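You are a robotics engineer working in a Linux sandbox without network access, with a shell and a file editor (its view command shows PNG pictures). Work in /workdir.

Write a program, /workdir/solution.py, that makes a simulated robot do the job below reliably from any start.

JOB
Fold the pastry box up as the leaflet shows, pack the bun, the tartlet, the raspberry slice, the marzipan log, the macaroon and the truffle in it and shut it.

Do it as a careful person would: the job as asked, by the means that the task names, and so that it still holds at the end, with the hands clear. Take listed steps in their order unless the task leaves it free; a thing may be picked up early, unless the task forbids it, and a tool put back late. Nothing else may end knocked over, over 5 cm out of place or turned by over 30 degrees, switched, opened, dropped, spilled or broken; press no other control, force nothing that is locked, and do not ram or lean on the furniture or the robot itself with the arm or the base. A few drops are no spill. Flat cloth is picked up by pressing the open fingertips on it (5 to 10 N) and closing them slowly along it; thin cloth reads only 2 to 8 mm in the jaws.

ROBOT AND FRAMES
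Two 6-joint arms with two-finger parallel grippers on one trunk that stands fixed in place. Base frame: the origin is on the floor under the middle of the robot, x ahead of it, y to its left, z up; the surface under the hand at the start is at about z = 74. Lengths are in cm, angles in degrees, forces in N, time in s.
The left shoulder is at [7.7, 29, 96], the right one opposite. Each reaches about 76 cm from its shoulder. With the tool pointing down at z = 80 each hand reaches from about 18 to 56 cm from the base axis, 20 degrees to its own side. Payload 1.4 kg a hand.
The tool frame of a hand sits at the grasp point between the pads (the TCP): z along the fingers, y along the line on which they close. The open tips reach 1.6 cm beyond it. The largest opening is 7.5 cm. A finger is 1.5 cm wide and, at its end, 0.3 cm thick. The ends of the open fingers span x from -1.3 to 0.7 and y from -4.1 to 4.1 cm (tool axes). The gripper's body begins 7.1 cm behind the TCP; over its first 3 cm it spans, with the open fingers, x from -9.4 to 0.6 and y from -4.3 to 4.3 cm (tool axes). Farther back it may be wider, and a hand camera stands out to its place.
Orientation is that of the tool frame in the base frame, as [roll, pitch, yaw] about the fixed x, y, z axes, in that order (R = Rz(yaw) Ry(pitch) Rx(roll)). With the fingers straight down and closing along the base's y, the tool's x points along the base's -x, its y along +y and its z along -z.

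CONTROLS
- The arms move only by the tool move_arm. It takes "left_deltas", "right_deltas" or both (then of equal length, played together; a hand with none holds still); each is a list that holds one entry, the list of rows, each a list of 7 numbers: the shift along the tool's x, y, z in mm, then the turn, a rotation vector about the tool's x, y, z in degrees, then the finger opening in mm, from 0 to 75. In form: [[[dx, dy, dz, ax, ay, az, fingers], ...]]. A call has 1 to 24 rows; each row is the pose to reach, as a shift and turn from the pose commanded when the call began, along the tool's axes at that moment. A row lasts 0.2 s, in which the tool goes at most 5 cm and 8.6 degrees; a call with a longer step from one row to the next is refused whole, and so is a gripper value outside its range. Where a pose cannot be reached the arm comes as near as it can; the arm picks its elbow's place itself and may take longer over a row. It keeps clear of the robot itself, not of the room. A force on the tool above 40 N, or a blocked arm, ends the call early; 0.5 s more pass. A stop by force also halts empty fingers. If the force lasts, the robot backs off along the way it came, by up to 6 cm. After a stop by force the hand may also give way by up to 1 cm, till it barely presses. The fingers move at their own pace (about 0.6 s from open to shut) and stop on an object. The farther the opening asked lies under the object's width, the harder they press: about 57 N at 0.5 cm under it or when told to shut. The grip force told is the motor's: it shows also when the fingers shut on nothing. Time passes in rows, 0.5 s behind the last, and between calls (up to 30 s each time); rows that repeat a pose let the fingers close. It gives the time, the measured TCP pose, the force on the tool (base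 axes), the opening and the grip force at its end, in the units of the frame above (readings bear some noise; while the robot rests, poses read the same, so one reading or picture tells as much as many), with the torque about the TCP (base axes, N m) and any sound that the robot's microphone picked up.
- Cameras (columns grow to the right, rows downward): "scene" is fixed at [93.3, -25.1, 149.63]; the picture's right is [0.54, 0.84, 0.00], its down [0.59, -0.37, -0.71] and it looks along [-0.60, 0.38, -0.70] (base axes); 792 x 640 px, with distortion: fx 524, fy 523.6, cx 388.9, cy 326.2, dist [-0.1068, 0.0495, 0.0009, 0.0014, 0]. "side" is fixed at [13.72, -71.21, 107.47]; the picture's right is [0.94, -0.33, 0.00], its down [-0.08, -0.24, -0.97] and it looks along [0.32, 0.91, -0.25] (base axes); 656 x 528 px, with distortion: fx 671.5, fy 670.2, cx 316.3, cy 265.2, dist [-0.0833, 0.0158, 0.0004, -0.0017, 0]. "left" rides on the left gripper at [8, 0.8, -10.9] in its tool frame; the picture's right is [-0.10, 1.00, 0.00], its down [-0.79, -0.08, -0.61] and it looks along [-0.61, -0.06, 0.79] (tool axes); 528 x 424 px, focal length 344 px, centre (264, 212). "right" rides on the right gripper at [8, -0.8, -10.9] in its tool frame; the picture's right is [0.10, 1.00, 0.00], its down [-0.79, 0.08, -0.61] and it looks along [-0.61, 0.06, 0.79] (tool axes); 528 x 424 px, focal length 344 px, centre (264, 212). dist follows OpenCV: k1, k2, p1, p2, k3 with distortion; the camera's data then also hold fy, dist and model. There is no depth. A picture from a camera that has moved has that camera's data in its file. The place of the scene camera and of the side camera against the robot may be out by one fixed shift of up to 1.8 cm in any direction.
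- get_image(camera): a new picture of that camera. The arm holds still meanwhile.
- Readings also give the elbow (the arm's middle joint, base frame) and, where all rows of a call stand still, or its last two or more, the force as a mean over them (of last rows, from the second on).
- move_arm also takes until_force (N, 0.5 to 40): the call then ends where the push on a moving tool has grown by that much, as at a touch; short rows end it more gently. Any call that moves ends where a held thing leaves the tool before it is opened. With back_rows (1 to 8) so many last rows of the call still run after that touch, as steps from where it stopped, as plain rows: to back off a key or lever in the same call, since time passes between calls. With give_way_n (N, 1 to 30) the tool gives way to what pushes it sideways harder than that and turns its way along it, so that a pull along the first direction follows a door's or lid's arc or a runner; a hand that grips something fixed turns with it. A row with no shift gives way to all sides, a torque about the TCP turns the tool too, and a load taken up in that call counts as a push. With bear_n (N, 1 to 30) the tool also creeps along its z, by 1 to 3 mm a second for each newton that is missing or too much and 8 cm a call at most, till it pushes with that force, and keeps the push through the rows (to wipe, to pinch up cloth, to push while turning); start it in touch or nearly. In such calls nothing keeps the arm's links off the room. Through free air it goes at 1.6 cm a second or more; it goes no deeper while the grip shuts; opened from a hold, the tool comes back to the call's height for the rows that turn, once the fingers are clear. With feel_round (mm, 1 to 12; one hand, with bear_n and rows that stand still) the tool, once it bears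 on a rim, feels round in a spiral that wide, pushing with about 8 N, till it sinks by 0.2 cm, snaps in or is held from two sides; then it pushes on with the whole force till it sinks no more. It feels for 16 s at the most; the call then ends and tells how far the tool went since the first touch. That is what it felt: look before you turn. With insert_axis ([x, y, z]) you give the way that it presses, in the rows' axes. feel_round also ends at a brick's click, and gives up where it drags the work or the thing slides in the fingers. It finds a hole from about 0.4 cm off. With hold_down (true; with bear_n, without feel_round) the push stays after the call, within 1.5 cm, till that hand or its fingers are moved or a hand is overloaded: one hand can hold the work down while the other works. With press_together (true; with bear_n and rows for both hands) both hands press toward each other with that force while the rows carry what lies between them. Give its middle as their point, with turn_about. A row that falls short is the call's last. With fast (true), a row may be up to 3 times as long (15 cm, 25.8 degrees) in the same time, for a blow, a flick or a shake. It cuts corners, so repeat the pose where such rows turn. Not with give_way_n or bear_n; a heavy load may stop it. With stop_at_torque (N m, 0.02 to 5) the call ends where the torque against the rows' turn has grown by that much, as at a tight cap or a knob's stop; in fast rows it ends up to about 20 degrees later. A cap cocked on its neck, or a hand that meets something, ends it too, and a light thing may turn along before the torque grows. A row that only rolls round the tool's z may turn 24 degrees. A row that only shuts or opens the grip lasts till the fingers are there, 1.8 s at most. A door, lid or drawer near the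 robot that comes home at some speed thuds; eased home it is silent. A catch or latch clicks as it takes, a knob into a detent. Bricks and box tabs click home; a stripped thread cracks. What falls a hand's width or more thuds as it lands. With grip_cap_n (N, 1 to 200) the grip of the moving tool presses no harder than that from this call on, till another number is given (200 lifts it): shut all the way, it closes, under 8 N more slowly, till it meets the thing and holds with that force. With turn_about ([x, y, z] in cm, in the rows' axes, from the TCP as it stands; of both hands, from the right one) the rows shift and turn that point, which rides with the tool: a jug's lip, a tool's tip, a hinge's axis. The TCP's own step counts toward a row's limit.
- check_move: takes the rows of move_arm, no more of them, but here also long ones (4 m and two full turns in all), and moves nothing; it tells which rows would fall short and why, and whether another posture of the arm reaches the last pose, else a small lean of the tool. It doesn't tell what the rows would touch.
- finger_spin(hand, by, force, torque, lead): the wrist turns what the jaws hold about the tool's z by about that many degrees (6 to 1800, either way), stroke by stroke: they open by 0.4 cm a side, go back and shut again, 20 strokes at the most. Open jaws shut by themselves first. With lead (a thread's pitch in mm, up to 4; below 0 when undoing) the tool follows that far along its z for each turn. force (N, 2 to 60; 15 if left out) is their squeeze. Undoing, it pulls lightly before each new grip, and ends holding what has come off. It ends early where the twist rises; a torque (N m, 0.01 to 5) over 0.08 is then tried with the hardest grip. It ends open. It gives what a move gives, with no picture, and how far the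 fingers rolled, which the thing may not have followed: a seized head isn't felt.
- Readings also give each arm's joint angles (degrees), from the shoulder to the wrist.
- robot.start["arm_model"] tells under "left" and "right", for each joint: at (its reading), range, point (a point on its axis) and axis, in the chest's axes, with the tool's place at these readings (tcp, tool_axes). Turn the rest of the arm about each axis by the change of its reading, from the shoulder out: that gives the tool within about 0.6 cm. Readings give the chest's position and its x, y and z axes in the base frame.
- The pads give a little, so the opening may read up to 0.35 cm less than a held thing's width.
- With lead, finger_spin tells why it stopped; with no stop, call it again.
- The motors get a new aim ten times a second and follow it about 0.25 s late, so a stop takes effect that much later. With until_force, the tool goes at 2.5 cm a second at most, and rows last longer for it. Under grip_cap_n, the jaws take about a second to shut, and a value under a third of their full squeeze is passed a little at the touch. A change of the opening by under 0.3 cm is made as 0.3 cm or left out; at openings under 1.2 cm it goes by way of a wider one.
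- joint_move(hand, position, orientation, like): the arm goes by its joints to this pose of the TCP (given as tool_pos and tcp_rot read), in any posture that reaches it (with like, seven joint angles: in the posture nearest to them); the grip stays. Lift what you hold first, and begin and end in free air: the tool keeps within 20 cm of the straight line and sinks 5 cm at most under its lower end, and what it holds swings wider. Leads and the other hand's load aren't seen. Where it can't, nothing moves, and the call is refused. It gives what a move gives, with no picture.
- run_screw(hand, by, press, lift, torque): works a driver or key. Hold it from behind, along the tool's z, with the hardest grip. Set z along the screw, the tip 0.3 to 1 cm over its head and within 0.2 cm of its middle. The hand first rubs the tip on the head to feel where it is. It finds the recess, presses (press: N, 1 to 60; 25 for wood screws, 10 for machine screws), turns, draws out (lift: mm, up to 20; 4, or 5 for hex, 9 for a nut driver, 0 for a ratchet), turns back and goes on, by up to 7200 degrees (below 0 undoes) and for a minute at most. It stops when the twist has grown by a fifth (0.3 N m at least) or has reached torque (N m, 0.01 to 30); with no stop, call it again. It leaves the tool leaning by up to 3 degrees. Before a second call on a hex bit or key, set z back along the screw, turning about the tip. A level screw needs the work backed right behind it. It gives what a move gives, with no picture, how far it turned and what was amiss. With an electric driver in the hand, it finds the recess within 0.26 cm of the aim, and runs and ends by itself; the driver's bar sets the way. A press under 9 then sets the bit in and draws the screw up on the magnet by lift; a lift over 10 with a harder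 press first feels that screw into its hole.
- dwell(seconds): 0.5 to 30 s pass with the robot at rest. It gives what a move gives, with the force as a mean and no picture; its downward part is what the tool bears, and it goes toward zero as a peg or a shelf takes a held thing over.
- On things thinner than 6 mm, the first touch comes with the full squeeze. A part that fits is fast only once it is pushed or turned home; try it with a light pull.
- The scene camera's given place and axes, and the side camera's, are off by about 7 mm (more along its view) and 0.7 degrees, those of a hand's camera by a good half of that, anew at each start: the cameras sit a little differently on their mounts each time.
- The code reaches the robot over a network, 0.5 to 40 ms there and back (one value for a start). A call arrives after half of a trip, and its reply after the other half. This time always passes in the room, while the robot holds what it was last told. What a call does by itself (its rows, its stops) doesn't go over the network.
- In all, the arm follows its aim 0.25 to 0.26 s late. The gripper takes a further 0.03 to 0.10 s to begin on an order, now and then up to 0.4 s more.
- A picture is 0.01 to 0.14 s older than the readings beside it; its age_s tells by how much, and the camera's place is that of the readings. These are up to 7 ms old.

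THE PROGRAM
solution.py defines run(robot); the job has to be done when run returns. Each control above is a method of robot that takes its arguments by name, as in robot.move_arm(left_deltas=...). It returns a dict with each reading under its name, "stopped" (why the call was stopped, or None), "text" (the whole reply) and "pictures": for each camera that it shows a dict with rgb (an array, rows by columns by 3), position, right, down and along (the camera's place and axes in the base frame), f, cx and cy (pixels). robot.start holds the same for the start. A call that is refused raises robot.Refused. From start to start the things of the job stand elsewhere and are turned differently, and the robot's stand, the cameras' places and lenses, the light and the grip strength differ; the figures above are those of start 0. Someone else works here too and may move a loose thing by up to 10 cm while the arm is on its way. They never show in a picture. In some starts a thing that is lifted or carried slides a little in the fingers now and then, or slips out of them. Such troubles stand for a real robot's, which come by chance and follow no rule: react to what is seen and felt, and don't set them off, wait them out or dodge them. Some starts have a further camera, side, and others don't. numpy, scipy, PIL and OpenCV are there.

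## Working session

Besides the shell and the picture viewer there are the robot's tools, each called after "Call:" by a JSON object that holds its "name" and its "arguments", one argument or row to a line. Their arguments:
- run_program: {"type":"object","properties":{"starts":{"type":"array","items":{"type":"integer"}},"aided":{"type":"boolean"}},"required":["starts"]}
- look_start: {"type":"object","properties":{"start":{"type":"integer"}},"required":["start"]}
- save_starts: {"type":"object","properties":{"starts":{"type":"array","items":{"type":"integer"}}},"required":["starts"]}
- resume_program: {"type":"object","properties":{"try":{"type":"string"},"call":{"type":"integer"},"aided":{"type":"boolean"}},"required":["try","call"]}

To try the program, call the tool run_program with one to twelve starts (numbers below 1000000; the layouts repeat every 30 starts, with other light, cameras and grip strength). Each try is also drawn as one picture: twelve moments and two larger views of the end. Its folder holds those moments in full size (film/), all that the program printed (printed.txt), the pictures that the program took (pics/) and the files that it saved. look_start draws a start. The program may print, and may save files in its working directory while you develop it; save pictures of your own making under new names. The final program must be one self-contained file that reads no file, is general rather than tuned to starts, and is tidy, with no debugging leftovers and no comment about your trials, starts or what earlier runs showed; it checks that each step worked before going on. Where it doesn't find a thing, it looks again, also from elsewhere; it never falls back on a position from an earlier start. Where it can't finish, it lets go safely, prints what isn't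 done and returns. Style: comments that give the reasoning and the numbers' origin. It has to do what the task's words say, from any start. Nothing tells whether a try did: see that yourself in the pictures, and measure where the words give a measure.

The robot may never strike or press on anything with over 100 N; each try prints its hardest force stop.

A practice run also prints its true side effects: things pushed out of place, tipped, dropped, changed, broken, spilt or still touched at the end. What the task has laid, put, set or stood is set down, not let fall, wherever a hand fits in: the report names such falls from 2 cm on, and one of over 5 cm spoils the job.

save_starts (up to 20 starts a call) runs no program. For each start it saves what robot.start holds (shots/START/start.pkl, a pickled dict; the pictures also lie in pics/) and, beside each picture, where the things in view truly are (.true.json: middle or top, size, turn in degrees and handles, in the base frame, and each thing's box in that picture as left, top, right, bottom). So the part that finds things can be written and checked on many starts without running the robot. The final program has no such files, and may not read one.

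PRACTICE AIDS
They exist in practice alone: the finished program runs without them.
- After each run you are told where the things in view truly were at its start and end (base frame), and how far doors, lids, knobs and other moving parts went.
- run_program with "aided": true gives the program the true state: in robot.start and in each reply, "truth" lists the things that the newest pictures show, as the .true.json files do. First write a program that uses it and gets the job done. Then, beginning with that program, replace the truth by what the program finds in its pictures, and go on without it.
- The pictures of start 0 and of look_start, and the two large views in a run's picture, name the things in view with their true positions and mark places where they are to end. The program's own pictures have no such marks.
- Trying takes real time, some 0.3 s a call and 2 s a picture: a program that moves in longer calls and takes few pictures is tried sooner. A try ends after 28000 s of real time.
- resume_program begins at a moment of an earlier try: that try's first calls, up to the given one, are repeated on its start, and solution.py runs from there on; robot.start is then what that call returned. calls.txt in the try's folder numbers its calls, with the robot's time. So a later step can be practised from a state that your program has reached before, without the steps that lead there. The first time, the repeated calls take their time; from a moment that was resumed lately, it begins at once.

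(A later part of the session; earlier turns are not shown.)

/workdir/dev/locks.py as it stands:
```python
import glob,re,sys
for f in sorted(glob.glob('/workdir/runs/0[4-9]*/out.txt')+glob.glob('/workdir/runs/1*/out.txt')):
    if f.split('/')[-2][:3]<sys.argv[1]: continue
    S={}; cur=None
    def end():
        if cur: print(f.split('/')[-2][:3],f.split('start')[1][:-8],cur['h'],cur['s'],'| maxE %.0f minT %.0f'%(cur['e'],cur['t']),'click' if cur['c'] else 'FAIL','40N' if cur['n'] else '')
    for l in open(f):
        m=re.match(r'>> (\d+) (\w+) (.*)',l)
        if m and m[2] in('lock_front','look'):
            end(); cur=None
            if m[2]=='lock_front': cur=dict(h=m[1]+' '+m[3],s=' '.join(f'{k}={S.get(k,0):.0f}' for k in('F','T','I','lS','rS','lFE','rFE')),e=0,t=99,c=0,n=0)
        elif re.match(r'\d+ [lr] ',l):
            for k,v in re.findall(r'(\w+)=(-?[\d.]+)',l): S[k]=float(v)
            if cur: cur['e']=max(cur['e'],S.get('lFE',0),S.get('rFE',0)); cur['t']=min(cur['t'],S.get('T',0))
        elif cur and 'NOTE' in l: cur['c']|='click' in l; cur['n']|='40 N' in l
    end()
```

```bash
cd /workdir; python dev/sum.py 081 | cut -c1-520; python dev/locks.py 081
```

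```text
#### 081_start33 
 [bearings 25] 25:pinch →lS=2; 45:pinch →lS=18; 66:overfold →lS=58; 81:pinch →rS=17; 101:overfold →rS=56; 115:overfold →rS=83; 129:overfold →lS=83; 
 [sides 144] 144:slide(36,30,1) →; 
 [rcal 178] →rFE=94/88,rBE=91,lFE=88,lBE=92; 
 [ears 226] 227:scoop →T=47; 253:overfold →T=65; 
 [hook 266] 266:slide(37,24,3) →; 283:lift →F=25,T=56,I=1; 303:raise →F=45,T=61,I=-1; 323:lock click →F=90,T=71/81,I=102; 
 [front 356] 356:slide(40,22,-3) →; 369:pinch →lW=21; 390:overfold →lW=53; 404:overfold →lW=76; 418:flatten →lW=90; 430:slide(37,22,-1) →; 442:pinch →rW=17; 462:overfold →rW=56; 476:overfold →rW=83; 491:flatten →rW=90; 
 [wings 506] 506:pinch →LF=12; 526:pinch →LF=30; 545:overfold →LF=60; 558:overfold →LF=82; 
 [flap 572] 572:slide(33,19,-0) →; 591:lift →B=19,L=-0; 612:raise →B=43,L=7; 
 [back 629] 634 bun ; pick  o4.6; 650 bun in ; 652 tar e-0.5,-0.8; pick  o4.8; 668 tar in ; 671 ras ; pick  o2.6; 687 ras in ; 689 mar e-0.4,-0.7; pick  o2.4; 709 mar ?; 711 mac e-0.9,-0.5; pick e-1.1,-0.7 o3.4; 727 mac in ; 730 tru e-0.9,-0.3; pick e-0.8,-0.6 o3.1; 745 tru in ; 
 [pack 747] 747:shut →B=93/87,L=82/92; 
 [shut 775] END 775 None
#### 081_start38 
 [bearings 26] 26:pinch →lS=18; 46:overfold →lS=58; 60:pinch →rS=14; 79:pinch →rS=27; 100:slide(30,18,-83) →; 112:overfold !40N! →rS=28; 125:overfold →rS=82; 139:overfold →lS=83; 
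 [sides 153] 153:slide(37,27,-2) →; 
 [rcal 189] →rFE=93/88,rBE=90,lFE=88,lBE=92; 
 [ears 238] 238:slide(35,26,-5) →; 251:scoop →T=44; 277:overfold →T=64; 
 [hook 292] 292:slide(37,22,-1) →; 310:lift →F=22,T=63,I=1; 330:raise →F=46,T=63,I=1; 351:lock click →F=91,T=73/81,I=100; 
 [front 385] 385:slide(32,27,-16) →; 399:pinch →lW=20; 418:overfold →lW=55; 431:overfold →lW=78; 445:slide(37,22,-0) →; 457:flatten →lW=90; 471:slide(36,23,3) →; 484:pinch →rW=11; 503:pinch →rW=21; 524:overfold →rW=55; 539:overfold →rW=83; 553:flatten →rW=89; 
 [wings 567] 567:pinch →LF=17; 587:overfold →LF=59; 600:overfold →LF=84/79; 
 [flap 613] 613:slide(36,17,-2) →; 633:lift →B=19,L=1; 655:raise →B=43,L=7; 
 [back 674] 679 bun ; pick  o4.5; 694 bun in ; 696 tar e-0.7,-0.7; pick e-0.8,-0.4 o4.8; BOX MOVED; →; 722 tar ; pick e-0.8,-0.2 o4.8; 737 tar in ; 739 ras ; !the raspberry slice has been moved! 747 ras ; pick  o2.7; BOX MOVED; →; 773 ras ; pick  o2.8; 788 ras in ; 791 mar e-0.9,-0.3; pick e-0.7,-0.4 o2.5; 807 mar in ; 809 mac ; pick  o3.6; 826 mac in ; 828 tru ; pick e-0.7,-0.0 o3.1; 844 tru in ; 
 [pack 846] 846:shut →B=93/88,L=83/94; 
 [shut 874] END 874 None
#### 081_start39 
 [bearings 26] 26:pinch →lS=17; 46:overfold →lS=58; 61:pinch →rS=11; 81:pinch →rS=17; 102:overfold →rS=57; 116:overfold →rS=82; 130:overfold →lS=83; 
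 [sides 145] 145:slide(38,28,5) →; 
 [rcal 180] →rFE=89,rBE=91,lFE=90,lBE=92; 
 [ears 229] 230:scoop →T=47; 256:overfold →T=65; 
 [hook 270] 270:slide(37,22,1) →; 287:lift →F=23,T=61,I=-1; 306:raise →F=44,T=62,I=1; 325:lock click →F=91,T=72/81,I=99; 
 [front 358] 358:slide(33,7,-16) →; 373:pinch →lW=11/17; 392:pinch →lW=27/33; 413:slide(32,8,-16) →; 426:overfold →lW=57; 440:overfold →lW=82; 455:flatten →lW=92; 469:slide(34,22,6) →; 483:pinch →rW=22; 503:overfold →rW=53/58; 518:overfold →rW=78; 533:flatten →rW=91; 
 [wings 546] 546:pinch →LF=18; 565:overfold →LF=59; 578:overfold →LF=82; 
 [flap 591] 591:slide(34,18,1) →; 610:lift →B=18,L=1; 631:raise →B=43,L=7; 
 [back 649] 653 bun ; pick  o4.4; !LOST! !the pastry has slipped out! 665 bun ; pick  o4.6; 680 bun in ; 682 tar ; pick  o4.8; 697 tar in ; 699 ras ; pick  o2.9; 715 ras in ; 718 mar ; pick e-0.7,0.0 o2.5; 735 mar in ; 737 mac e-0.8,-0.2; pick  o3.6; 753 mac in ; 755 tru e-0.7,-0.3; pick  o3.1; 770 tru in ; 
 [pack 772] 772:shut →B=94/87,L=83/92; 
 [shut 802] END 802 None
#### 081_start40 
 [bearings 25] 25:pinch !40N! →lS=-1; 40:pinch →lS=13; 59:pinch →lS=24; 79:overfold →lS=57; 91:pinch →rS=12; 112:slide(38,30,-16) →; 126:pinch →rS=18; 146:overfold →rS=57; 161:overfold →rS=83; 176:overfold →lS=80; 
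 [sides 189] !cal right! →; !cal right! →; !cal right! →; 
!! GiveUp the right hand can't make out the box END 272 None
#### 081_start41 
 [bearings 25] 25:pinch →rS=16; 46:pinch →rS=24; 67:overfold →rS=58; 82:slide(39,21,23) →; 96:pinch →lS=18; 116:overfold →lS=58; 129:overfold →lS=82; 143:overfold →rS=82; 
 [sides 158] 158:slide(37,23,-0) →; 
 [rcal 189] →rFE=94/89,rBE=91,lFE=87,lBE=91; 
 [ears 237] 238:scoop →T=45; 263:overfold →T=63; 
 [hook 278] 283:lift →F=22,T=62,I=1; 301:raise →F=46,T=61,I=0; 320:lock click →F=91,T=72/80,I=99; 
 [front 355] 355:slide(39,23,-3) →; 367:pinch !40N! →lW=-0; 383:pinch →lW=19; 403:overfold →lW=54; 417:overfold →lW=75; 429:flatten →lW=92; 442:slide(37,22,1) →; 456:pinch →rW=13; 476:pinch →rW=21; 497:overfold →rW=55; 511:overfold →rW=82; 526:flatten →rW=92; 
 [wings 541] 541:pinch →LF=19; 561:overfold →LF=58; 573:overfold →LF=81; 
 [flap 587] 587:slide(34,17,1) →; 608:lift →B=17,L=3; 629:raise →B=43,L=8; 
 [back 647] 651 bun ; pick  o4.2; 668 bun in ; 670 tar ; pick  o4.8; 687 tar in ; 690 ras ; pick  o2.7; 706 ras in ; 708 mar ; pick  a16 o2.5; 725 mar in ; 727 mac ; pick  o3.5; 741 mac in ; 743 tru ; pick  o3.1; 758 tru in ; 
 [pack 760] 760:shut →B=92,L=86/94; 
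 [shut 788] END 788 None
#### 081_start42 
 [bearings 25] 25:pinch !40N! →rS=-1; 40:pinch →rS=8; 60:pinch →rS=21; 80:overfold →rS=56; 94:slide(34,15,-79) →; 108:pinch →lS=19; 128:overfold →lS=57; 141:overfold →lS=82; 155:slide(32,23,5) →; 171:overfold →rS=82; 
 [sides 185] 185:slide(37,25,-0) →; 
 [rcal 220] →rFE=95/88,rBE=91,lFE=89,lBE=91; 
 [ears 267] 267:slide(37,26,4) →rFE=95/88; 281:scoop →T=-0,rFE=95/88; 308:scoop →T=46,rFE=95/88; 333:overfold →T=64,rFE=95/88; 
 [hook 347] 347:slide(37,21,2) →rFE=95/88; 362:lift →F=22,T=62,I=-0,rFE=95/88; 381:raise →F=45,T=63,I=1,rFE=95/88; 401:lock click →F=92,T=71/81,I=101; 
 [front 434] 434:slide(34,14,-13) →; 448:pinch →lW=20; 468:overfold →lW=54; 483:overfold →lW=78; 496:slide(36,22,-0) →; 509:flatten →lW=89; 523:slide(36,24,4) →; 536:pinch →rW=9; 556:pinch →rW=9; 577:pinch !BLOCKED! →rW=17; 598:overfold →rW=55; 613:overfold →rW=83; 627:flatten →rW=89; 
 [wings 640] 640:pinch →LF=10/17; 660:pinch →LF=23/28; 679:overfold →LF=61; 692:overfold →LF=84; 
 [flap 705] 705:slide(34,15,-4) →; 726:lift →B=18,L=2; 747:raise →B=44,L=5; 
 [back 763] 777 bun e-0.8,-0.4; pick e-0.9,-0.2 o4.4; 793 bun in ; 795 tar e-0.8,-0.3; pick e-0.7,-0.2 o4.8; 809 tar in ; 811 ras ; pick  o2.8; 828 ras in ; 830 mar ; pick  o2.5; 845 mar in ; 847 mac ; pick  o3.5; 863 mac in ; 865 tru ; pick  o3.1; 881 tru in ; 
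 [pack 883] 883:shut →B=91,L=87/94; 
 [shut 911] END 911 None
#### 081_start43 
 [bearings 25] 25:pinch →lS=19; 45:overfold →lS=57; 60:slide(41,23,7) →; 73:pinch →rS=2; 93:pinch →rS=4; 114:pinch →rS=4; 135:pinch !40N! →rS=6; 154:pinch →rS=15; 175:pinch →rS=21; 196:overfold →rS=58; 211:overfold →rS=82; 226:slide(41,24,-4) →; 238:overfold →lS=81; 
 [sides 251] 
 [rcal 273] →rFE=90,rBE=92,lFE=88,lBE=92; 
 [ears 322] 323:scoop →T=46; 348:overfold →T=64; 
 [hook 363] 363:slide(37,22,1) →; 382:lift →F=27,T=59,I=-4; 402:raise →F=46,T=60,I=-3; 423:lock click →F=91,T=72/81,I=101; 
 [front 459] 459:slide(38,22,-5) →; 470:pinch →lW=21; 491:overfold →lW=56; 505:overfold →lW=77; 519:flatten →lW=90; 533:slide(37,22,1) →; 547:pinch →rW=5; 567:pinch !BLOCKED! →rW=6; 584:pinch →rW=9; 605:pinch →rW=14; 626:pinch →rW=15; 647:pinch →rW=20; 668:overfold →rW=57; 683:overfold →rW=82; 698:flatten →rW=90; 
 [wings 712] 712:pinch →LF=8/16; 732:pinch →LF=20/27; 751:overfold →LF=66/58; 764:overfold →LF=83; 
 [flap 778] 778:slide(35,16,-0) →; 800:lift →B=18,L=-1; 821:raise →B=43,L=8; 
 [back 837] 842 bun e-0.8,-0.5; pick e-0.8,-0.6 o4.4; !LOST! !the pastry has slipped out! 856 bun e-0.8,-0.6; pick e-0.8,-0.6 o4.4; 873 bun in ; 875 tar e-0.7,-0.6; pick e-0.8,-0.3 o4.8; 891 tar in ; 894 ras e-0.7,-0.7; pick e-0.7,-0.9 o2.6; 911 ras in e0.2,1.6; 913 mar ; pick e-0.6,-0.7 o2.5; 930 mar in ; 932 mac e-0.5,-0.8; pick  o3.6; 951 mac ?; 953 tru ; pick  o3.1; 969 tru in ; 
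 [pack 971] 971:shut →B=96/87,L=82/93; 
 [shut 1000] END 1000 None
#### 081_start44 
 [bearings 25] 25:pinch →lS=12; 44:pinch →lS=24; 64:overfold →lS=57; 78:pinch →rS=11; 99:pinch →rS=24; 120:overfold →rS=56; 135:overfold →rS=83; 150:slide(39,28,35) →; 167:overfold →lS=80; 
 [sides 180] 180:slide(37,29,-3) →; 
 [rcal 213] →rFE=93/88,rBE=91,lFE=88,lBE=91; 
 [ears 261] 261:slide(41,28,5) →; 275:scoop →T=47; 300:overfold →T=63; 
 [hook 314] 314:slide(34,24,9) →; 332:lift →F=21,T=66,I=-2; 346:slide(40,20,12) →; 364:raise →F=45,T=62,I=1; 384:lock click →F=91,T=75/80,I=100; 
 [front 417] 417:slide(40,21,0) →; 431:pinch →lW=20/25; 451:overfold →lW=55; 465:overfold →lW=73; 478:flatten →lW=91; 492:slide(37,21,0) →; 505:pinch →rW=21; 525:overfold →rW=56; 540:overfold →rW=81; 555:flatten →rW=92; 
 [wings 570] 570:pinch →LF=7; 590:pinch →LF=22; 609:overfold →LF=61; 622:overfold →LF=83; 
 [flap 635] 635:slide(33,17,-2) →; 655:lift →B=20,L=-1; 676:raise →B=43,L=6; 
 [back 692] 697 bun ; pick  o4.4; 712 bun in ; 714 tar ; pick  o4.8; BOX MOVED; →; 740 tar ; pick  o4.8; 753 tar in ; 756 ras ; pick e-0.7,-0.4 o2.6; BOX MOVED; →; 782 ras ; pick e-0.7,-0.4 a-26 o2.6; 796 ras in ; 799 mar e-0.2,-0.7; pick  a19 o2.4; BOX MOVED; →; 825 mar ; pick  a18 o2.5; 839 mar in ; 841 mac e-0.7,-0.6; pick e-0.8,-0.4 o3.7; BOX MOVED; →; 869 mac e-0.7,-0.6; pick e-0.9,-0.5 o3.6; 883 mac in ; 885 tru ; pick e-0.7,-0.4 o3.1; BOX MOVED; →; 910 tru ; pick e-0.7,-0.4 o3.1; 925 tru in ; 
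 [pack 927] 927:shut →B=94/87,L=82/92; 
 [shut 955] END 955 None
#### 081_start48 
 [bearings 25] 25:pinch →lS=16; 45:pinch →lS=30; 66:overfold →lS=73; 80:slide(30,7,-70) →; 94:pinch →rS=16; 114:pinch →rS=30; 134:overfold →rS=82; 148:slide(40,19,19) →; 162:overfold →lS=81; 
 [sides 177] 177:slide(37,20,-5) →; 
 [rcal 210] →rFE=91,rBE=90,lFE=87,lBE=92; 
 [ears 259] 260:scoop →T=45; 284:slide(37,19,-6) →; 297:overfold →T=63; 
 [hook 312] 317:lift →F=25,T=60,I=2; 337:raise →F=44,T=62,I=0; 358:lock click →F=91,T=71/81,I=100; 
 [front 399] 399:pinch →lW=19; 418:overfold →lW=56; 432:overfold →lW=79; 446:flatten →lW=87; 459:slide(36,18,3) →; 473:pinch →rW=20; 494:overfold →rW=55; 509:overfold →rW=84; 523:flatten →rW=92; 
 [wings 536] 536:pinch →LF=16/21 ERR-0.5,0.1,-0.6; 555:pinch →LF=29; 573:overfold →LF=62/57; 586:overfold →LF=83; 
 [flap 600] 600:slide(35,17,-2) →; 619:lift →B=18,L=1; 640:raise →B=43,L=8; 
 [back 656] 660 bun e-1.0,-0.2; pick e-0.9,-0.2 o4.4; 676 bun in ; 678 tar e-0.7,-0.3; grip0.3; pick e-0.8,-0.2 o4.7; 695 tar in ; 698 ras e-1.0,-0.3; pick e-0.7,-0.1 o2.7; 714 ras in ; 716 mar e-0.9,-0.5; pick  o2.5; 733 mar in ; 735 mac e-0.8,-0.6; pick e-0.9,-0.2 o3.6; 752 mac in ; 754 tru ; pick e-0.7,-0.2 o3.1; 769 tru in ; 
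 [pack 771] 771:shut →B=95/90,L=83/92; 
 [shut 799] END 799 None
#### 081_start53 
 [bearings 25] 25:pinch →lS=5; 45:pinch →lS=18; 65:overfold →lS=57; 78:slide(30,16,-77) →; 92:pinch !40N! →rS=-0; 107:pinch →rS=9; 127:pinch →rS=17; 147:pinch →rS=20; 167:overfold →rS=56; 181:overfold →rS=83; 196:slide(40,22,20) →; 212:overfold →lS=80; 
 [sides 225] 225:slide(37,23,-1) →; 
 [rcal 259] →rFE=94/89,rBE=92,lFE=86,lBE=91; 
 [ears 305] 305:slide(36,25,-4) →; 319:scoop →T=42; 343:overfold →T=63,rFE=94/88; 
 [hook 358] 358:slide(36,22,1) →rFE=94/88; 375:lift →F=25,T=56,I=1,rFE=94/88; 395:raise →F=47,T=59,I=-2; 414:lock click →F=91,T=72/80,I=100; 
 [front 448] 448:slide(39,22,-5) →; 461:pinch →lW=17; 482:pinch →lW=29; 502:overfold →lW=54; 516:overfold →lW=73; 530:flatten →lW=90; 544:slide(37,22,-1) →; 557:pinch →rW=5; 577:pinch →rW=12; 598:pinch →rW=17; 619:pinch →rW=22; 640:overfold →rW=54; 655:overfold →rW=80; 670:flatten →rW=88; 
 [wings 685] 685:pinch →LF=19; 704:overfold →LF=58; 716:overfold →LF=82; 
 [flap 729] 729:slide(33,15,-2) →; 748:lift →B=19,L=2; 769:raise →B=42,L=8; 
 [back 785] 793 bun ; pick  o4.5; 809 bun in ; 811 tar e-0.1,-0.7; pick  o4.8; !LOST! !the pastry has slipped out! 827 tar ; pick  o4.8; 843 tar in ; 846 ras ; pick  o2.6; 861 ras in ; 863 mar ; pick  o2.5; 876 mar in ; 878 mac ; pick  o3.6; 894 mac in ; 896 tru ; pick  o3.1; 912 tru in ; 
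 [pack 914] 914:shut →B=95/88,L=83/94; 
 [shut 944] END 944 None
#### 081_start54 
 [bearings 24] 24:pinch →lS=6; 44:pinch !40N! →lS=6; 60:pinch !40N! →lS=7; 76:pinch →lS=23; 96:overfold →lS=57; 109:slide(39,29,16) →; 123:pinch →rS=17; 143:pinch !40N! →rS=18; 160:overfold →rS=59; 175:overfold →rS=85; 190:overfold →lS=79; 
 [sides 203] 
 [rcal 224] →rFE=94/89,rBE=90,lFE=87,lBE=91; 
 [ears 271] 271:slide(36,25,-3) →; 285:scoop →T=49; 311:overfold →T=64; 
 [hook 326] 326:slide(36,23,-1) →; 344:lift →F=29,T=63,I=0; 363:raise →F=46,T=60,I=-1; 383:lock click →F=91,T=72/81,I=99; 
 [front 417] 417:slide(39,23,-4) →; 429:pinch →lW=19; 450:overfold →lW=54; 464:overfold →lW=76; 478:flatten →lW=89; 492:slide(37,22,-0) →; 506:pinch →rW=20; 526:overfold →rW=23; 543:overfold →rW=59; 558:overfold →rW=78; 573:flatten →rW=89; 
 [wings 588] 588:slide(37,22,1) →; 601:pinch →LF=18; 620:overfold →LF=59; 633:overfold →LF=81; 
 [flap 647] 647:slide(34,18,0) →; 669:lift →B=17,L=1; 689:raise →B=43,L=7; 
 [back 706] 718 bun e0.0,-0.8; pick e-0.3,-0.7 o4.4; 733 bun in ; 735 tar e0.2,-0.8; pick  o4.8; 750 tar in ; 773 ras ; pick  o2.8; 791 ras in ; 793 mar ; pick e0.3,-0.8 a18 o2.5; 808 mar in ; 810 mac e-0.2,-0.8; pick  o3.6; 826 mac in ; 828 tru ; pick  o3.1; 844 tru in ; 
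 [pack 846] 846:shut →B=94/87,L=80/93; 
 [shut 875] END 875 None
#### 081_start56 
 [bearings 25] 25:pinch !40N! →lS=-1; 40:pinch →lS=17; 60:pinch !40N! →lS=19; 76:overfold →lS=58; 91:slide(40,28,9) →; 103:pinch →rS=14; 123:pinch !40N! →rS=21; 144:overfold →rS=57; 159:overfold →rS=83; 174:slide(39,29,20) →; 187:overfold →lS=81; 
 [sides 201] 201:slide(38,28,1) →; 
 [rcal 233] →rFE=95/89,rBE=91,lFE=88,lBE=91; 
 [ears 279] 279:slide(39,28,-8) →rFE=95/88; 292:scoop →T=45,rFE=95/88; 318:overfold →T=66,rFE=95/88; 
 [hook 332] 332:slide(38,22,22) →rFE=95/88; 351:lift →F=27,T=59,I=-1,rFE=95/88; 370:raise →F=45,T=61,I=-1,rFE=95/89; 389:lock click →F=89,T=73/80,I=102; 
 [front 429] 429:slide(38,22,-5) →; 441:pinch →lW=17/24; 461:overfold →lW=58; 475:overfold →lW=76; 489:flatten →lW=93; 502:pinch →rW=19; 522:overfold →rW=55; 537:slide(39,22,-1) →; 550:overfold →rW=80; 564:flatten →rW=91; 
 [wings 579] 579:pinch →LF=19; 599:overfold →LF=59; 612:overfold →LF=83; 
 [flap 626] 626:slide(37,15,3) →; 645:lift →B=19,L=-1; 665:raise →B=45,L=7; 
 [back 681] (plan0.29) 686 bun ; pick  o4.4; 701 bun in ; (plan0.29) 703 tar ; pick  o4.8; 718 tar in ; (plan0.29) 720 ras ; pick  o2.9; 736 ras ?; (plan0.29) 739 mar ; pick  o2.4; 755 mar in ; (plan0.29) 757 mac e-0.3,-0.7; pick  o3.5; 775 mac ?; (plan0.29) 777 tru e-0.7,-0.5; pick  o3.1; 794 tru in ; 
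 [pack 796] 796:slide(38,22,2) →B=45/38,lW=93/86; 811:shut !the box seems to have been moved! →B=39,L=7,lW=93/86; 826:shut →B=93/87,L=86/93; 
 [shut 854] END 854 None
081 33 323 (-1, 30) F=46 T=57 I=-0 lS=82 rS=82 lFE=88 rFE=89 | maxE 112 minT 57 click 
081 38 351 (-1, 30) F=46 T=62 I=1 lS=83 rS=83 lFE=88 rFE=88 | maxE 106 minT 59 click 
081 39 325 (-1, 30) F=46 T=60 I=0 lS=82 rS=82 lFE=88 rFE=89 | maxE 114 minT 58 click 
081 41 320 (-1, 30) F=45 T=61 I=0 lS=82 rS=82 lFE=88 rFE=89 | maxE 112 minT 58 click 
081 42 401 (-1, 30) F=46 T=61 I=0 lS=82 rS=81 lFE=88 rFE=88 | maxE 117 minT 58 click 
081 43 423 (-1, 30) F=46 T=59 I=0 lS=81 rS=82 lFE=88 rFE=89 | maxE 107 minT 56 click 
081 44 384 (-1, 30) F=45 T=62 I=1 lS=81 rS=82 lFE=88 rFE=88 | maxE 112 minT 57 click 
081 48 358 (-1, 22) F=46 T=59 I=0 lS=81 rS=83 lFE=88 rFE=88 | maxE 118 minT 57 click 
081 53 414 (-1, 30) F=46 T=57 I=-0 lS=81 rS=83 lFE=88 rFE=89 | maxE 116 minT 56 click 
081 54 383 (-1, 30) F=45 T=60 I=0 lS=81 rS=83 lFE=88 rFE=89 | maxE 122 minT 57 click 
081 56 389 (-1, 30) F=46 T=58 I=0 lS=81 rS=83 lFE=88 rFE=89 | maxE 109 minT 56 click 
```

```bash
cd /workdir; grep -E "^>>|==|!!" runs/081_start40/out.txt | tail -32 | cut -c1-170; cat src/40_calibrate.py
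```

```text
>> 25 pinch_up H-9,0f1 5 0
>> Trouble in pinch_up stopped in row 2 (left hand): the force on the tool passed its limit at 40 N (the readings are from after the 
>> 40 look @42.8,26.3,-88 err 0.2,0.0,0.0 lS=-1/0 s0.90
>> 40 pinch_up H-9,0f1 5 -1
>> 59 look @42.9,25.9,-88 err 0.2,0.1,0.2 lS=13/14 s0.92
>> 59 pinch_up H-9,0f1 5 13
>> 79 look @43.1,25.1,-87 err 0.2,0.0,-0.0 lS=24/25 s0.90
>> comfort 0.33
>> 79 overfold H-9,0f1 5 24 141
>> 91 look @43.0,25.6,-87 err 0.1,-0.0,0.6 lS=57/57 s0.89
>> 91 pinch_up H9,0f-1 5 0
>> 112 look @43.2,26.0,-88 err 0.3,-0.1,0.5 rS=12/13 s0.86
>> comfort 0.43
>> plan 1.49
>> 112 slide H-9,4f1 [ 38.  30. -16.] 44
>> 126 look @38.9,29.8,-16 err 0.1,0.0,0.1 s0.89
>> 126 pinch_up H9,0f1 5 12
>> 146 look @38.6,29.9,-16 err 0.1,0.0,0.6 rS=18/20 s0.89
>> 146 overfold H9,0f1 5 18 141
>> 161 look @39.8,29.6,-16 err 0.2,-0.0,-0.3 rS=57/57 s0.87
>> 161 overfold H9,0f1 5 57 141
>> 176 look @39.1,30.0,-17 err 0.2,-0.0,0.3 rS=83/82 s0.90
>> 176 overfold H-9,0f1 5 57 141
>> 189 look @39.1,29.6,-17 err 0.1,0.0,0.6 lS=80/80 s0.90
== MARK sides 189
>> 211 cal right False [0. 0. 0. 0. 0. 0. 0. 0. 0.]
>> 218 look @39.1,29.5,-18 err 0.1,-0.0,0.5 s0.90
>> 238 cal right False [0. 0. 0. 0. 0. 0. 0. 0. 0.]
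>> 245 look @39.1,29.5,-18 err 0.1,-0.0,0.5 s0.90
>> 265 cal right False [0. 0. 0. 0. 0. 0. 0. 0. 0.]
>> 272 look @39.1,29.5,-18 err 0.1,-0.0,0.5 s0.89
!! GiveUp the right hand can't make out the box
# ------------------------------------------------------------------------------------- calibration

# The joints read up to 5 degrees off, which puts the fingertips 2 cm out.  The flat blank is a good
# target: each picture of it tells where the camera truly was, and a few postures tell the offsets.
REPEAT = np.repeat([0.07, 0.2], 3)      # cm and degrees that the joints' play leaves unexplained


def solve_calibration(arm, sights, place, doubt):
    """The calibration and the blank's place (known within `doubt`) that best explain the sights,
    each of which is a view and its fit.  Also gives each sight's misfit in standard deviations."""
    spread = np.r_[CALIBRATION_SPREAD, doubt]
    weights = [np.linalg.cholesky(np.linalg.inv(np.linalg.inv(fit.information + 1e-3 * np.eye(6))
                                                + np.diag(REPEAT ** 2))).T for _, fit in sights]

    def misfits(x):
        box, rows = Box(place + x[15:]), []
        for (view, fit), weight in zip(sights, weights):
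            eye, axes = arm.camera(view.joints, x[:15])
            R = fit.box.R @ box.R.T
            eye, axes = fit.box.origin + R @ (eye - box.origin), R @ axes
            shift = eye - fit.eye + 16 * (axes - fit.axes)[:, 2]
            rows.append(weight @ np.r_[shift, turn_vector(axes @ fit.axes.T)])
        return np.array(rows)

    x, trust = np.r_[arm.calibration, 0, 0, 0], np.ones(len(sights))
    for round_ in range(6):
        r = misfits(x)
        if round_ > 1:                                    # a picture that was misread loses its say
            trust = 1 / (1 + (r ** 2).mean(1) / 6)
        J = np.array([((misfits(x + 0.01 * e) - r) * trust[:, None]).ravel() / 0.01 for e in np.eye(18)]).T
        x -= np.linalg.solve(J.T @ J + np.diag(spread ** -2.0), J.T @ (r * trust[:, None]).ravel() + x / spread ** 2)
    return x[:15], place + x[15:], np.sqrt((misfits(x) ** 2).mean(1))


def sight_of_box(view, box):
    """Where the camera stood over the box."""
    return fit_box([view], box, play=(1.2, 3), roam=0.01, blurs=FAR_BLURS)


def sighting(arm, target, azimuth, lean, distance, tilt=0):
    """The pose whose camera looks that way at the target, and has it in the clear upper part of its
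    picture (26 degrees off the fingers)."""
    R = turn(UP, azimuth) @ turn(X, tilt) @ turn(Y, -lean) @ DOWN
    return Step(target - R @ (distance * np.array([-sin(26), 0, cos(26)]) + arm.camera_place), R, 0)


def in_picture(points):
    """Whether points, given in a hand camera's axes, show in its picture, clear of the hand and its shut fingers."""
    u, v = (points[:, :2] / points[:, 2:]).T
    return (abs(u) < 0.72) & (v > -0.57) & (v < 0.3) & (abs(u) > 0.55 * v + 0.14)


def calibration_steps(arm, box, count=9):
    """Poses that look at the box and are as unlike in their joint angles as may be, in a short round."""
    steps = [sighting(arm, box.point(-3 * Y), *choice)
             for choice in grid(np.arange(0, 360, 15), (-24, -12, 0, 12), (27, 32), (-28, -14, 0, 14, 28))]
    steps = [step for step in steps if arm.margin(step.tip, step.R) > 6 and hand_points(arm, step)[:, 2].min() > TABLE + 9.5]
    if len(steps) < count:
        return []
    q = np.array([arm.joints_for(step.tip, step.R)[0] for step in steps]) * [1, 1, 1, 1, 1.5, 0.5]
    chosen = [np.linalg.norm(q - q.mean(0), axis=1).argmin()]
    while len(chosen) < count:
        chosen.append(np.linalg.norm(q[:, None] - q[chosen], axis=2).min(1).argmax())
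    return [steps[k] for k in sorted(chosen, key=lambda k: q[k, 5])]
```

View /workdir/runs/081_start33/film.png

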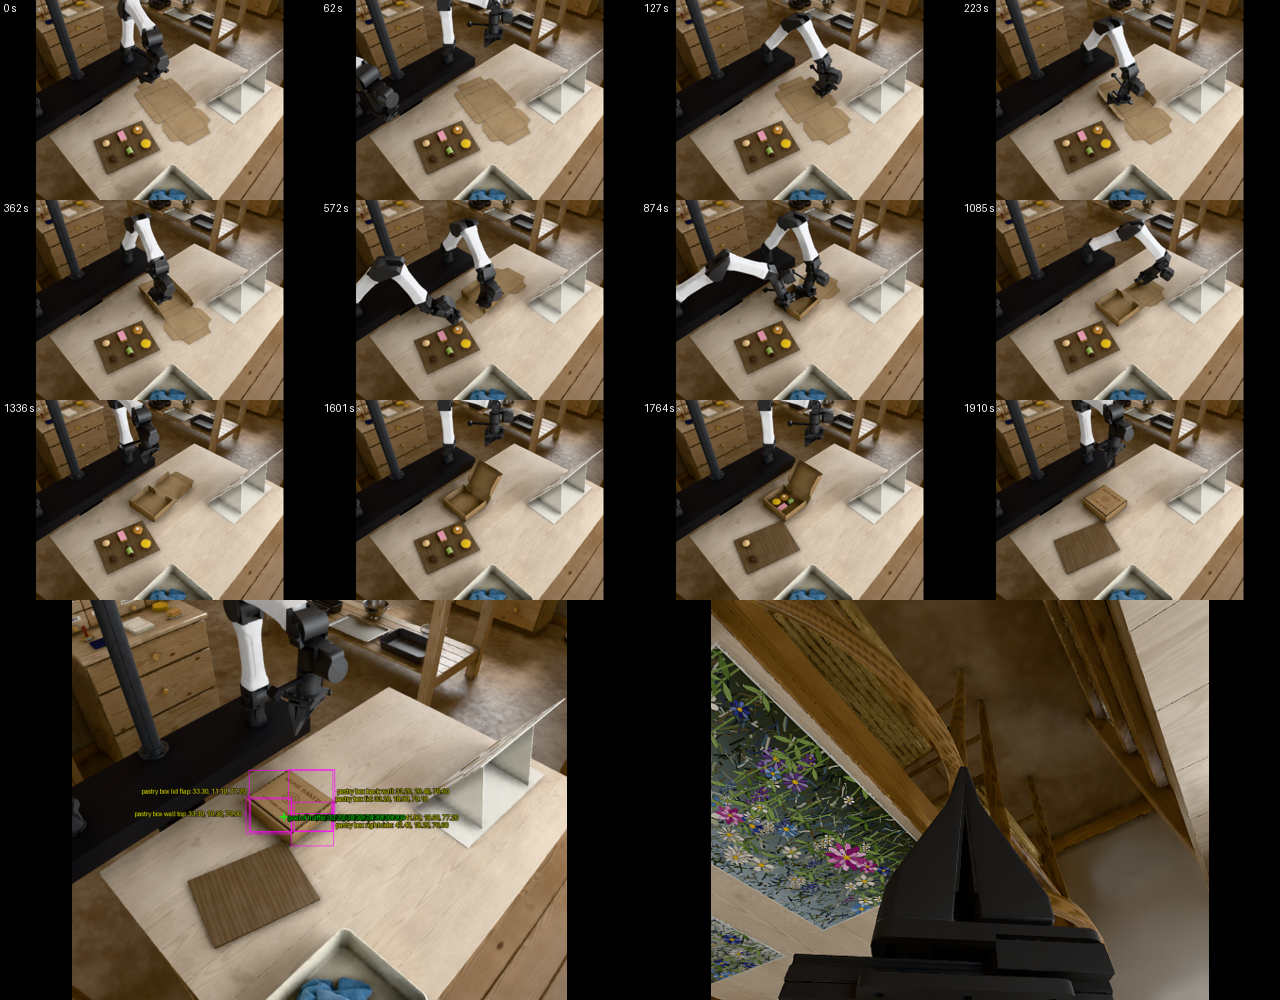

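```bash
cd /workdir; cat src/30_vision.py | sed -n 1,262p; cat dev/t34.py
```

```text
# ---------------------------------------------------------------------------------- seeing the box

OUTLINE, FAINT, BUSY = range(3)      # how a mark shows: card against table, a crease, card on card
BLURS = 7, 5, 3.5, 2.5, 2, 1.5, 1.5  # how far, in pixels, a mark feels for its line in each round of a fit
FAR_BLURS = (20, 20, 14, 14, 10, 10) + BLURS
Marks = namedtuple("Marks", "points panels normals looks scale")
# A fit holds the first camera with what is known of its pose, the standard errors of the place and
# the loose creases, the marks found and sought on each panel, and the share found of all sought.
Fit = namedtuple("Fit", "box eye axes information doubt found support count")


def sample(image, pixels):
    pixels = pixels.astype(np.float32)
    return cv2.remap(image, pixels[..., 0], pixels[..., 1], cv2.INTER_LINEAR, borderValue=0)


class View:
    """A picture with its camera, and the maps that things are found by."""

    def __init__(self, picture, arm=None, others=(), mount=None):
        """`arm` carries the camera, `others` may be in its way, and `mount` is a fixed camera's true pose."""
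        self.picture, self.rgb = picture, picture["rgb"]
        if arm:
            (self.eye, self.axes), self.joints, self.tip = arm.camera(), arm.joints, arm.pose()[0]
        else:
            u, _, vt = np.linalg.svd(np.array([picture[k] for k in ("right", "down", "along")], float).T)
            self.eye, self.axes = mount or (np.array(picture["position"], float), u @ vt)    # the given axes are rounded
        self.free = self.clear_of_arms(arm, others)
        image = self.rgb.astype(np.float32) + 4
        smooth = cv2.GaussianBlur(image, (0, 0), 0.9)
        # The cameras deepen dark colours, each by its own amount; adding some grey evens that out.
        red, green, blue = np.moveaxis(np.log(smooth + 26), -1, 0)
        self.colours = np.dstack([(red + green + blue) / 3, red - green, green - blue])
        # log(red / blue) ignores light and shade; card stands about 0.27 above the table in it.
        self.tan = np.log(smooth[..., 0] / smooth[..., 2])
        self.light = np.log(cv2.GaussianBlur(image.mean(2), (0, 0), 0.6))
        # The flutes in a cut edge show as dark dashes, which make the picture busy there.
        slopes = cv2.Sobel(self.light, -1, 1, 0) ** 2 + cv2.Sobel(self.light, -1, 0, 1) ** 2
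        self.busy = np.sqrt(cv2.GaussianBlur(slopes, (0, 0), 1.3)) / 8

    def clear_of_arms(self, rider, others):
        """1 where no part of the robot is in the way.  A hand's body fills the last quarter of its own picture."""
        mask = np.zeros(self.rgb.shape[:2], np.uint8)
        parts = [part for arm in others for part in arm.parts()] + [grid((0, PLATFORM[0]), (-42, 42), (88, PLATFORM[1]))]
        if rider:
            mask[int(0.77 * len(mask)):] = 1
            parts += rider.parts()[:2]
        for part in parts:
            part = part[(part - self.eye) @ self.axes[:, 2] > 2]
            if len(part) > 2:
                cv2.fillConvexPoly(mask, cv2.convexHull(np.int32(self.project(part))), 1)
        return 1 - cv2.dilate(mask, np.ones((17, 17), np.uint8)).astype(np.float32)

    def pixels(self, Q):
        """Pixels of points given in the camera's own axes."""
        depth, p = np.maximum(Q[..., 2], 1e-3), self.picture
        x, y = Q[..., 0] / depth, Q[..., 1] / depth
        if "dist" in p:
            k1, k2, p1, p2, k3 = p["dist"]
            r2 = np.minimum(x * x + y * y, 1.3)           # the polynomial holds only within the picture
            gain = 1 + r2 * (k1 + r2 * (k2 + r2 * k3))
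            x, y = x * gain + 2 * p1 * x * y + p2 * (r2 + 2 * x * x), y * gain + p1 * (r2 + 2 * y * y) + 2 * p2 * x * y
        return np.stack([p["f"] * x + p["cx"] - 0.5, p.get("fy", p["f"]) * y + p["cy"] - 0.5], -1)

    def project(self, points):
        return self.pixels((points - self.eye) @ self.axes)


def flat_marks(box):
    return np.array([abs(box.angles[name]) < 12 for name in NAMES])[MARK_PANEL]


def outline_of(box, eye):
    """The marks, the way off each across the line of sight, and whether the mark is part of the outline:
    an edge or a folded crease, beside which a ray meets no panel (all in the box's frame)."""
    turns, shifts = placements(box.angles)
    P, along = box.marks(), np.einsum("nij,nj->ni", turns[MARK_PANEL], MARK_ALONG)
    beside = np.cross(along, P - eye)
    beside *= (np.sign((beside * np.cross(along, turns[MARK_PANEL, :, 2])).sum(1)) / np.linalg.norm(beside, axis=1))[:, None]
    return P, beside, np.isinf(ray_hits(eye, P + 0.6 * beside, turns, shifts).min(0)) & ((MARK_KIND == CUT) | ~flat_marks(box))


def visible_marks(view, box, eye, axes, left_out=()):
    """The box's marks that this camera sees, and what each should look like from there."""
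    eye, axes = (eye - box.origin) @ box.R, box.R.T @ axes
    turns, shifts = placements(box.angles)
    P, _, alone = outline_of(box, eye)
    along, normal = np.einsum("nij,nj->ni", turns[MARK_PANEL], MARK_ALONG), turns[MARK_PANEL, :, 2]
    project = lambda points: view.pixels((points - eye) @ axes)
    uv, distance = project(P), np.linalg.norm(P - eye, axis=1)
    scale = view.picture["f"] / distance                                   # pixels to the cm
    run = project(P + 0.1 * along) - uv
    length = np.linalg.norm(run, axis=1) + 1e-9
    normals = np.c_[run[:, 1], -run[:, 0]] / length[:, None]
    across = ((project(P + 0.1 * np.cross(along, normal)) - uv) * normals).sum(1)
    normals *= np.where(across < 0, -1, 1)[:, None]
    facing = np.sign(((eye - P) * normal).sum(1))

    hits = ray_hits(eye, P + normal * (facing * HALF_CARD)[:, None], turns, shifts)
    hits[MARK_PANEL, np.arange(len(P))] = np.inf
    seen = (hits.min(0) > 1 - 0.45 / distance) & (length > 0.03 * scale) & (sample(view.free, uv[None])[0] > 0.9)
    flat_crease = (MARK_KIND == CREASE) & flat_marks(box) & (facing > 0) & (abs(across) > 0.04 * scale)
    seen &= alone | np.isin(MARK_KIND, (CUT, SLOT)) | flat_crease
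    seen &= ~np.isin(MARK_PANEL, left_out)

    looks = np.where(alone, OUTLINE, np.where(MARK_KIND == CREASE, FAINT, BUSY))
    outer_face = np.sign(((project(P + 0.1 * normal) - uv) * normals).sum(1))
    lift = HALF_CARD * np.where(looks == OUTLINE, outer_face, np.where(MARK_KIND == CUT, 0, facing))
    return Marks(*(a[seen] for a in (MARK_POINT + np.outer(lift, UP), MARK_PANEL, normals, looks, scale)))


def line_evidence(view, uv, marks, reach):
    """How much each pixel within reach along each mark's normal looks like that mark, 0 to 1."""
    pad = 9
    offsets = np.arange(-reach - pad, reach + pad + 1)
    line = uv[:, None] + offsets[None, :, None] * marks.normals[:, None]
    sideways = (0.12 * marks.scale[:, None] * np.c_[-marks.normals[:, 1], marks.normals[:, 0]])[:, None]
    strip = lambda image: sum(sample(image, line + k * sideways) for k in range(-2, 3)) / 5
    at = lambda a, k: a[:, pad + k:a.shape[1] - pad + k]

    tan, busy, light = strip(view.tan), strip(view.busy), cv2.blur(strip(view.light), (3, 1))
    step = (at(tan, -2) + at(tan, -1) / 2 - at(tan, 1) / 2 - at(tan, 2)) / 1.5
    # The shadow under a raised flap is browner than the card.  It fades out slowly, which is no edge,
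    # and against it the true edge shows as a drop in light.
    step -= np.maximum(np.minimum(at(tan, -7) - at(tan, -3), at(tan, 3) - at(tan, 7)), 0)
    step = np.maximum(step, (at(light, -3) - at(light, 0) - 0.25) * 0.3)
    width = np.clip(np.round(0.4 * marks.scale), 2, 7).astype(int)[:, None]      # half a crease's width
    columns = np.arange(pad, len(offsets) - pad)[None]
    dip = np.minimum(*(np.take_along_axis(light, columns + s * width, 1) for s in (1, -1))) - at(light, 0)
    dashes = at(busy, 0) - np.minimum(at(busy, -5), at(busy, 5)) / 2
    # Each is scaled by about half of what a true line gives; a dip over 0.2 is a slot, not a crease.
    strength = np.choose(marks.looks[:, None], [step / 0.15, np.where(dip < 0.2, dip / 0.06, 0), dashes / 0.045])
    strength = (np.maximum(strength, 0) ** 2).astype(np.float32)
    peak = cv2.dilate(strength, np.ones((1, 7), np.uint8))
    free = cv2.erode(strip(view.free), np.ones((1, 7), np.uint8))
    return strength ** 2 / ((1 + peak) * (peak + 1e-6)) * (at(free, 0) > 0.95)


def nearest_line(evidence, blur):
    """The offset of the line within about `blur` pixels of each mark, and the trust in it."""
    offsets = np.arange(evidence.shape[1]) - evidence.shape[1] // 2
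    weights = evidence * np.exp(-0.5 * (offsets / blur) ** 2)
    total = weights.sum(1)
    return (weights * offsets).sum(1) / (total + 1e-9), total / (total + 0.35 + 0.02 * blur)


def fit_box(views, box, loose=(), unknown=(), play=(0.12, 0.3), blurs=BLURS, roam=2.0):
    """Draws the box's marks onto the lines in the pictures.  It varies the box's place (by about
    `roam` cm), the loose creases and, by `play` (cm, degrees), each camera.  What hangs on an unknown
    crease is left out."""
    own = 3 + len(loose)
    spread = np.r_[[roam, roam, 3 * roam], [4 if name in ("wall top", "inner wall") else 15 for name in loose], np.tile(np.repeat(play, 3), len(views))]
    left_out = [NAMES.index(name) for name in carried_by(unknown)]

    def varied(x, k):
        other = Box(box.place + x[:3], box.angles)
        other.angles.update({name: box.angles[name] + change for name, change in zip(loose, x[3:])})
        view, (shift, tilt) = views[k], x[own + 6 * k:][:6].reshape(2, 3)
        pivot, R = view.eye + 16 * view.axes[:, 2], turn(tilt, 1)             # about the fingertips
        return other, pivot + shift + R @ (view.eye - pivot), R @ view.axes

    def pixels(x, k, marks):
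        other, eye, axes = varied(x, k)
        return views[k].pixels((other.point(other.marks(marks.points, marks.panels)) - eye) @ axes)

    x = np.zeros(len(spread))
    for blur in blurs:
        information, pull, found = np.zeros((len(x), len(x))), np.zeros(len(x)), np.zeros((len(NAMES), 2))
        for k, view in enumerate(views):
            marks = visible_marks(view, *varied(x, k), left_out)
            if not len(marks.points):
                continue
            uv, J = pixels(x, k, marks), np.zeros((len(marks.points), len(x)))
            offsets, trust = nearest_line(line_evidence(view, uv, marks, int(3 * blur) + 1), blur)
            for i in (*range(own), *range(own + 6 * k, own + 6 * k + 6)):
                J[:, i] = ((pixels(x + 0.01 * np.eye(len(x))[i], k, marks) - uv) * marks.normals).sum(1) / 0.01
            weights = trust * np.array([1, 0.5, 0.4])[marks.looks] / (2 * blur ** 2)
            information, pull = information + J.T @ (J * weights[:, None]), pull + J.T @ (weights * offsets)
            np.add.at(found, marks.panels, np.c_[trust > 0.4, np.ones(len(trust))])
        x = x + np.linalg.solve(information + np.diag(spread ** -2), pull - x / spread ** 2)
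    doubt = np.sqrt(np.diag(np.linalg.inv(information + np.diag(spread ** -2))))[:own]
    hit, count = found.sum(0)
    return Fit(*varied(x, 0), information[own:own + 6, own:own + 6], doubt, found, hit / max(count, 20), count)


def score_box(views, box, unknown, blur):
    """Marks that find their line count for a guess, and those that don't against it."""
    score = 0.0
    for view in views:
        marks = visible_marks(view, box, view.eye, view.axes, [NAMES.index(name) for name in carried_by(unknown)])
        if len(marks.points):
            uv = view.project(box.point(box.marks(marks.points, marks.panels)))
            trust = nearest_line(line_evidence(view, uv, marks, int(3 * blur)), blur)[1]
            score += ((trust - 0.35) * np.array([1, 0.4, 0.7])[marks.looks]).sum()
    return score


def search_box(view, box, span, swing, pitch, keep=3, unknown=()):
    """The likeliest places within span (cm) and swing (degrees), on a grid of that pitch: those where
    card colour lies inside the box's outline and table colour outside it."""
    eye = (view.eye - box.origin) @ box.R if swing < 90 else 100 * UP
    P, beside, alone = outline_of(box, eye)
    chosen = alone & ~np.isin(MARK_PANEL, [NAMES.index(name) for name in carried_by(unknown)])
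    chosen = np.flatnonzero(chosen)[::max(1, int(1.5 * pitch))]
    if not len(chosen):
        return [box.place]
    P, out = P[chosen], beside[chosen] * 0.9 * pitch
    shifts = grid(*[np.arange(-span, span + 0.01, pitch)] * 2, [0.0]).astype(np.float32)
    yaws, scores = box.place[2] + np.arange(-swing, swing + 0.01, 3 * pitch), []
    for yaw in yaws:
        inner, outer = (view.project((box.origin + (P + s * out) @ turn(UP, yaw).T).astype(np.float32) + shifts[:, None])
                        for s in (-1, 1))
        step = sample(view.tan, inner) - sample(view.tan, outer)
        shade = sample(view.light, inner) - sample(view.light, outer)
        like = np.exp(-((step - 0.28) / 0.14) ** 2) * (shade > -0.9) * (shade < 0.25)
        scores.append(((like - 0.25) * sample(view.free, inner) * sample(view.free, outer)).sum(1))
    scores, places = np.array(scores), []
    for _ in range(keep):
        i, k = np.unravel_index(scores.argmax(), scores.shape)
        places.append([*(box.place[:2] + shifts[k, :2]), yaws[i]])
        scores[np.ix_(abs(wrap(yaws - yaws[i])) < 8 * pitch, abs(shifts - shifts[k]).max(1) < 2.5 * pitch)] = -np.inf
    return places


def merit(fit):
    return fit.count * (fit.support - 0.45)


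def find_box(views, box, span, swing, pitch, unknown=(), **options):
    """The best fit from the likeliest places in each picture."""
    places = [place for view in views for place in search_box(view, box, span, swing, pitch, 4 - min(len(views), 2), unknown)]
    return max((fit_box(views, Box(place, box.angles), unknown=unknown, **options) for place in places), key=merit)


def best_guess(views, box, guesses, unknown):
    """The box with those crease angles that the pictures bear out best.  The three likeliest of the
    guesses, if they are unlike each other, are refined before they are compared."""
    names = [name for name in guesses[0] if all(name in guess for guess in guesses)]
    boxes = sorted((Box(box.place, {**box.angles, **guess}) for guess in guesses), key=lambda guess: -score_box(views, guess, unknown, 3))
    likely = []
    for guess in boxes:
        if len(likely) < 3 and all(abs(guess.marks() - other.marks()).max() > 0.9 for other in likely):
            likely.append(guess)
    refined = [fit_box(views, guess, names, unknown, (0.01, 0.01), (4, 3, 2), 0.1).box for guess in likely]
    return max(refined, key=lambda guess: score_box(views, guess, unknown, 2))


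def make_out(views, box, guesses):
    """Fits the box's place, and for each list of guesses the angles of the creases that all of them name."""
    groups = [[name for name in group[0] if all(name in guess for guess in group)] for group in guesses]
    creases = sum(groups, [])
    fit = fit_box(views, box, unknown=creases)
    if fit.support < 0.65:
        fit = max(fit, find_box(views, box, 6, 18, 0.7, creases), key=merit)
    box = fit.box
    if fit.support < 0.5:
        return fit
    for k, group in enumerate(guesses):
        box = best_guess(views, box, group, sum(groups[k + 1:], []))
    return fit_box(views, box, creases, blurs=(4, 3, 2, 1.5, 1.5), roam=0.5)


# all looks of some runs, replayed: misreads
exec(open('/workdir/dev/off.py').read())
SH={'front wall':'F','wall top':'T','inner wall':'I','back wall':'B','lid':'L','lid flap':'LF','right side':'rS','left side':'lS','right front ear':'rFE','left front ear':'lFE','right back ear':'rBE','left back ear':'lBE','right lid wing':'rW','left lid wing':'lW'}
def looks(run):
    txt=open(f'/workdir/runs/{run}/out.txt').read(); L={int(m[1]):m[0] for m in re.finditer(r'>> (\d+) look .*',txt)}
    S={e[0]:e[4] for e in load(run)}; prev=[]
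    for n,c,v,b,arm in views(run):
        if c=='left':
            prev=prev[-1:]+[v]
            if n in L: yield n,list(prev),Box(S[n]['place'],S[n]['angles']),b,L[n]
if __name__=='__main__':
  run,n0,what=sys.argv[1],int(sys.argv[2]),sys.argv[3]
  for n,vs,b,t,line in looks(run):
    if n==n0:
        print(line); G=FRONTS if what=='F' else LIDS if what=='B' else sweep([k for k in SH if SH[k]==what][0],112); names=list(G[-1])
        f=fit_box(vs,b,unknown=names); sc=[(score_box(vs,Box(f.box.place,{**b.angles,**g}),(),3),g) for g in G]
        if len(names)==1: print(' '.join('%d:%.0f'%(g[names[0]],s) for s,g in sc))
        else: print([(round(s),list(g.values())[:3]) for s,g in sorted(sc,key=lambda x:-x[0])[:12]])
        tb=Box(f.box.place,{**b.angles,**{k:t.angles[k] for k in names}}); print('truth',score_box(vs,tb,(),3),score_box(vs,tb,(),2),'read',score_box(vs,make_out(vs,b,[G]).box,(),2))
        ims=[]
        for v in vs:
            im=v.rgb.copy(); m=visible_marks(v,tb,v.eye,v.axes); u=v.project(tb.point(tb.marks(m.points,m.panels)))
            for p in u: cv2.circle(im,tuple(np.int32(p)),1,(0,255,255),-1)
            ims.append(im)
        tile(ims,2,1.4); break
```

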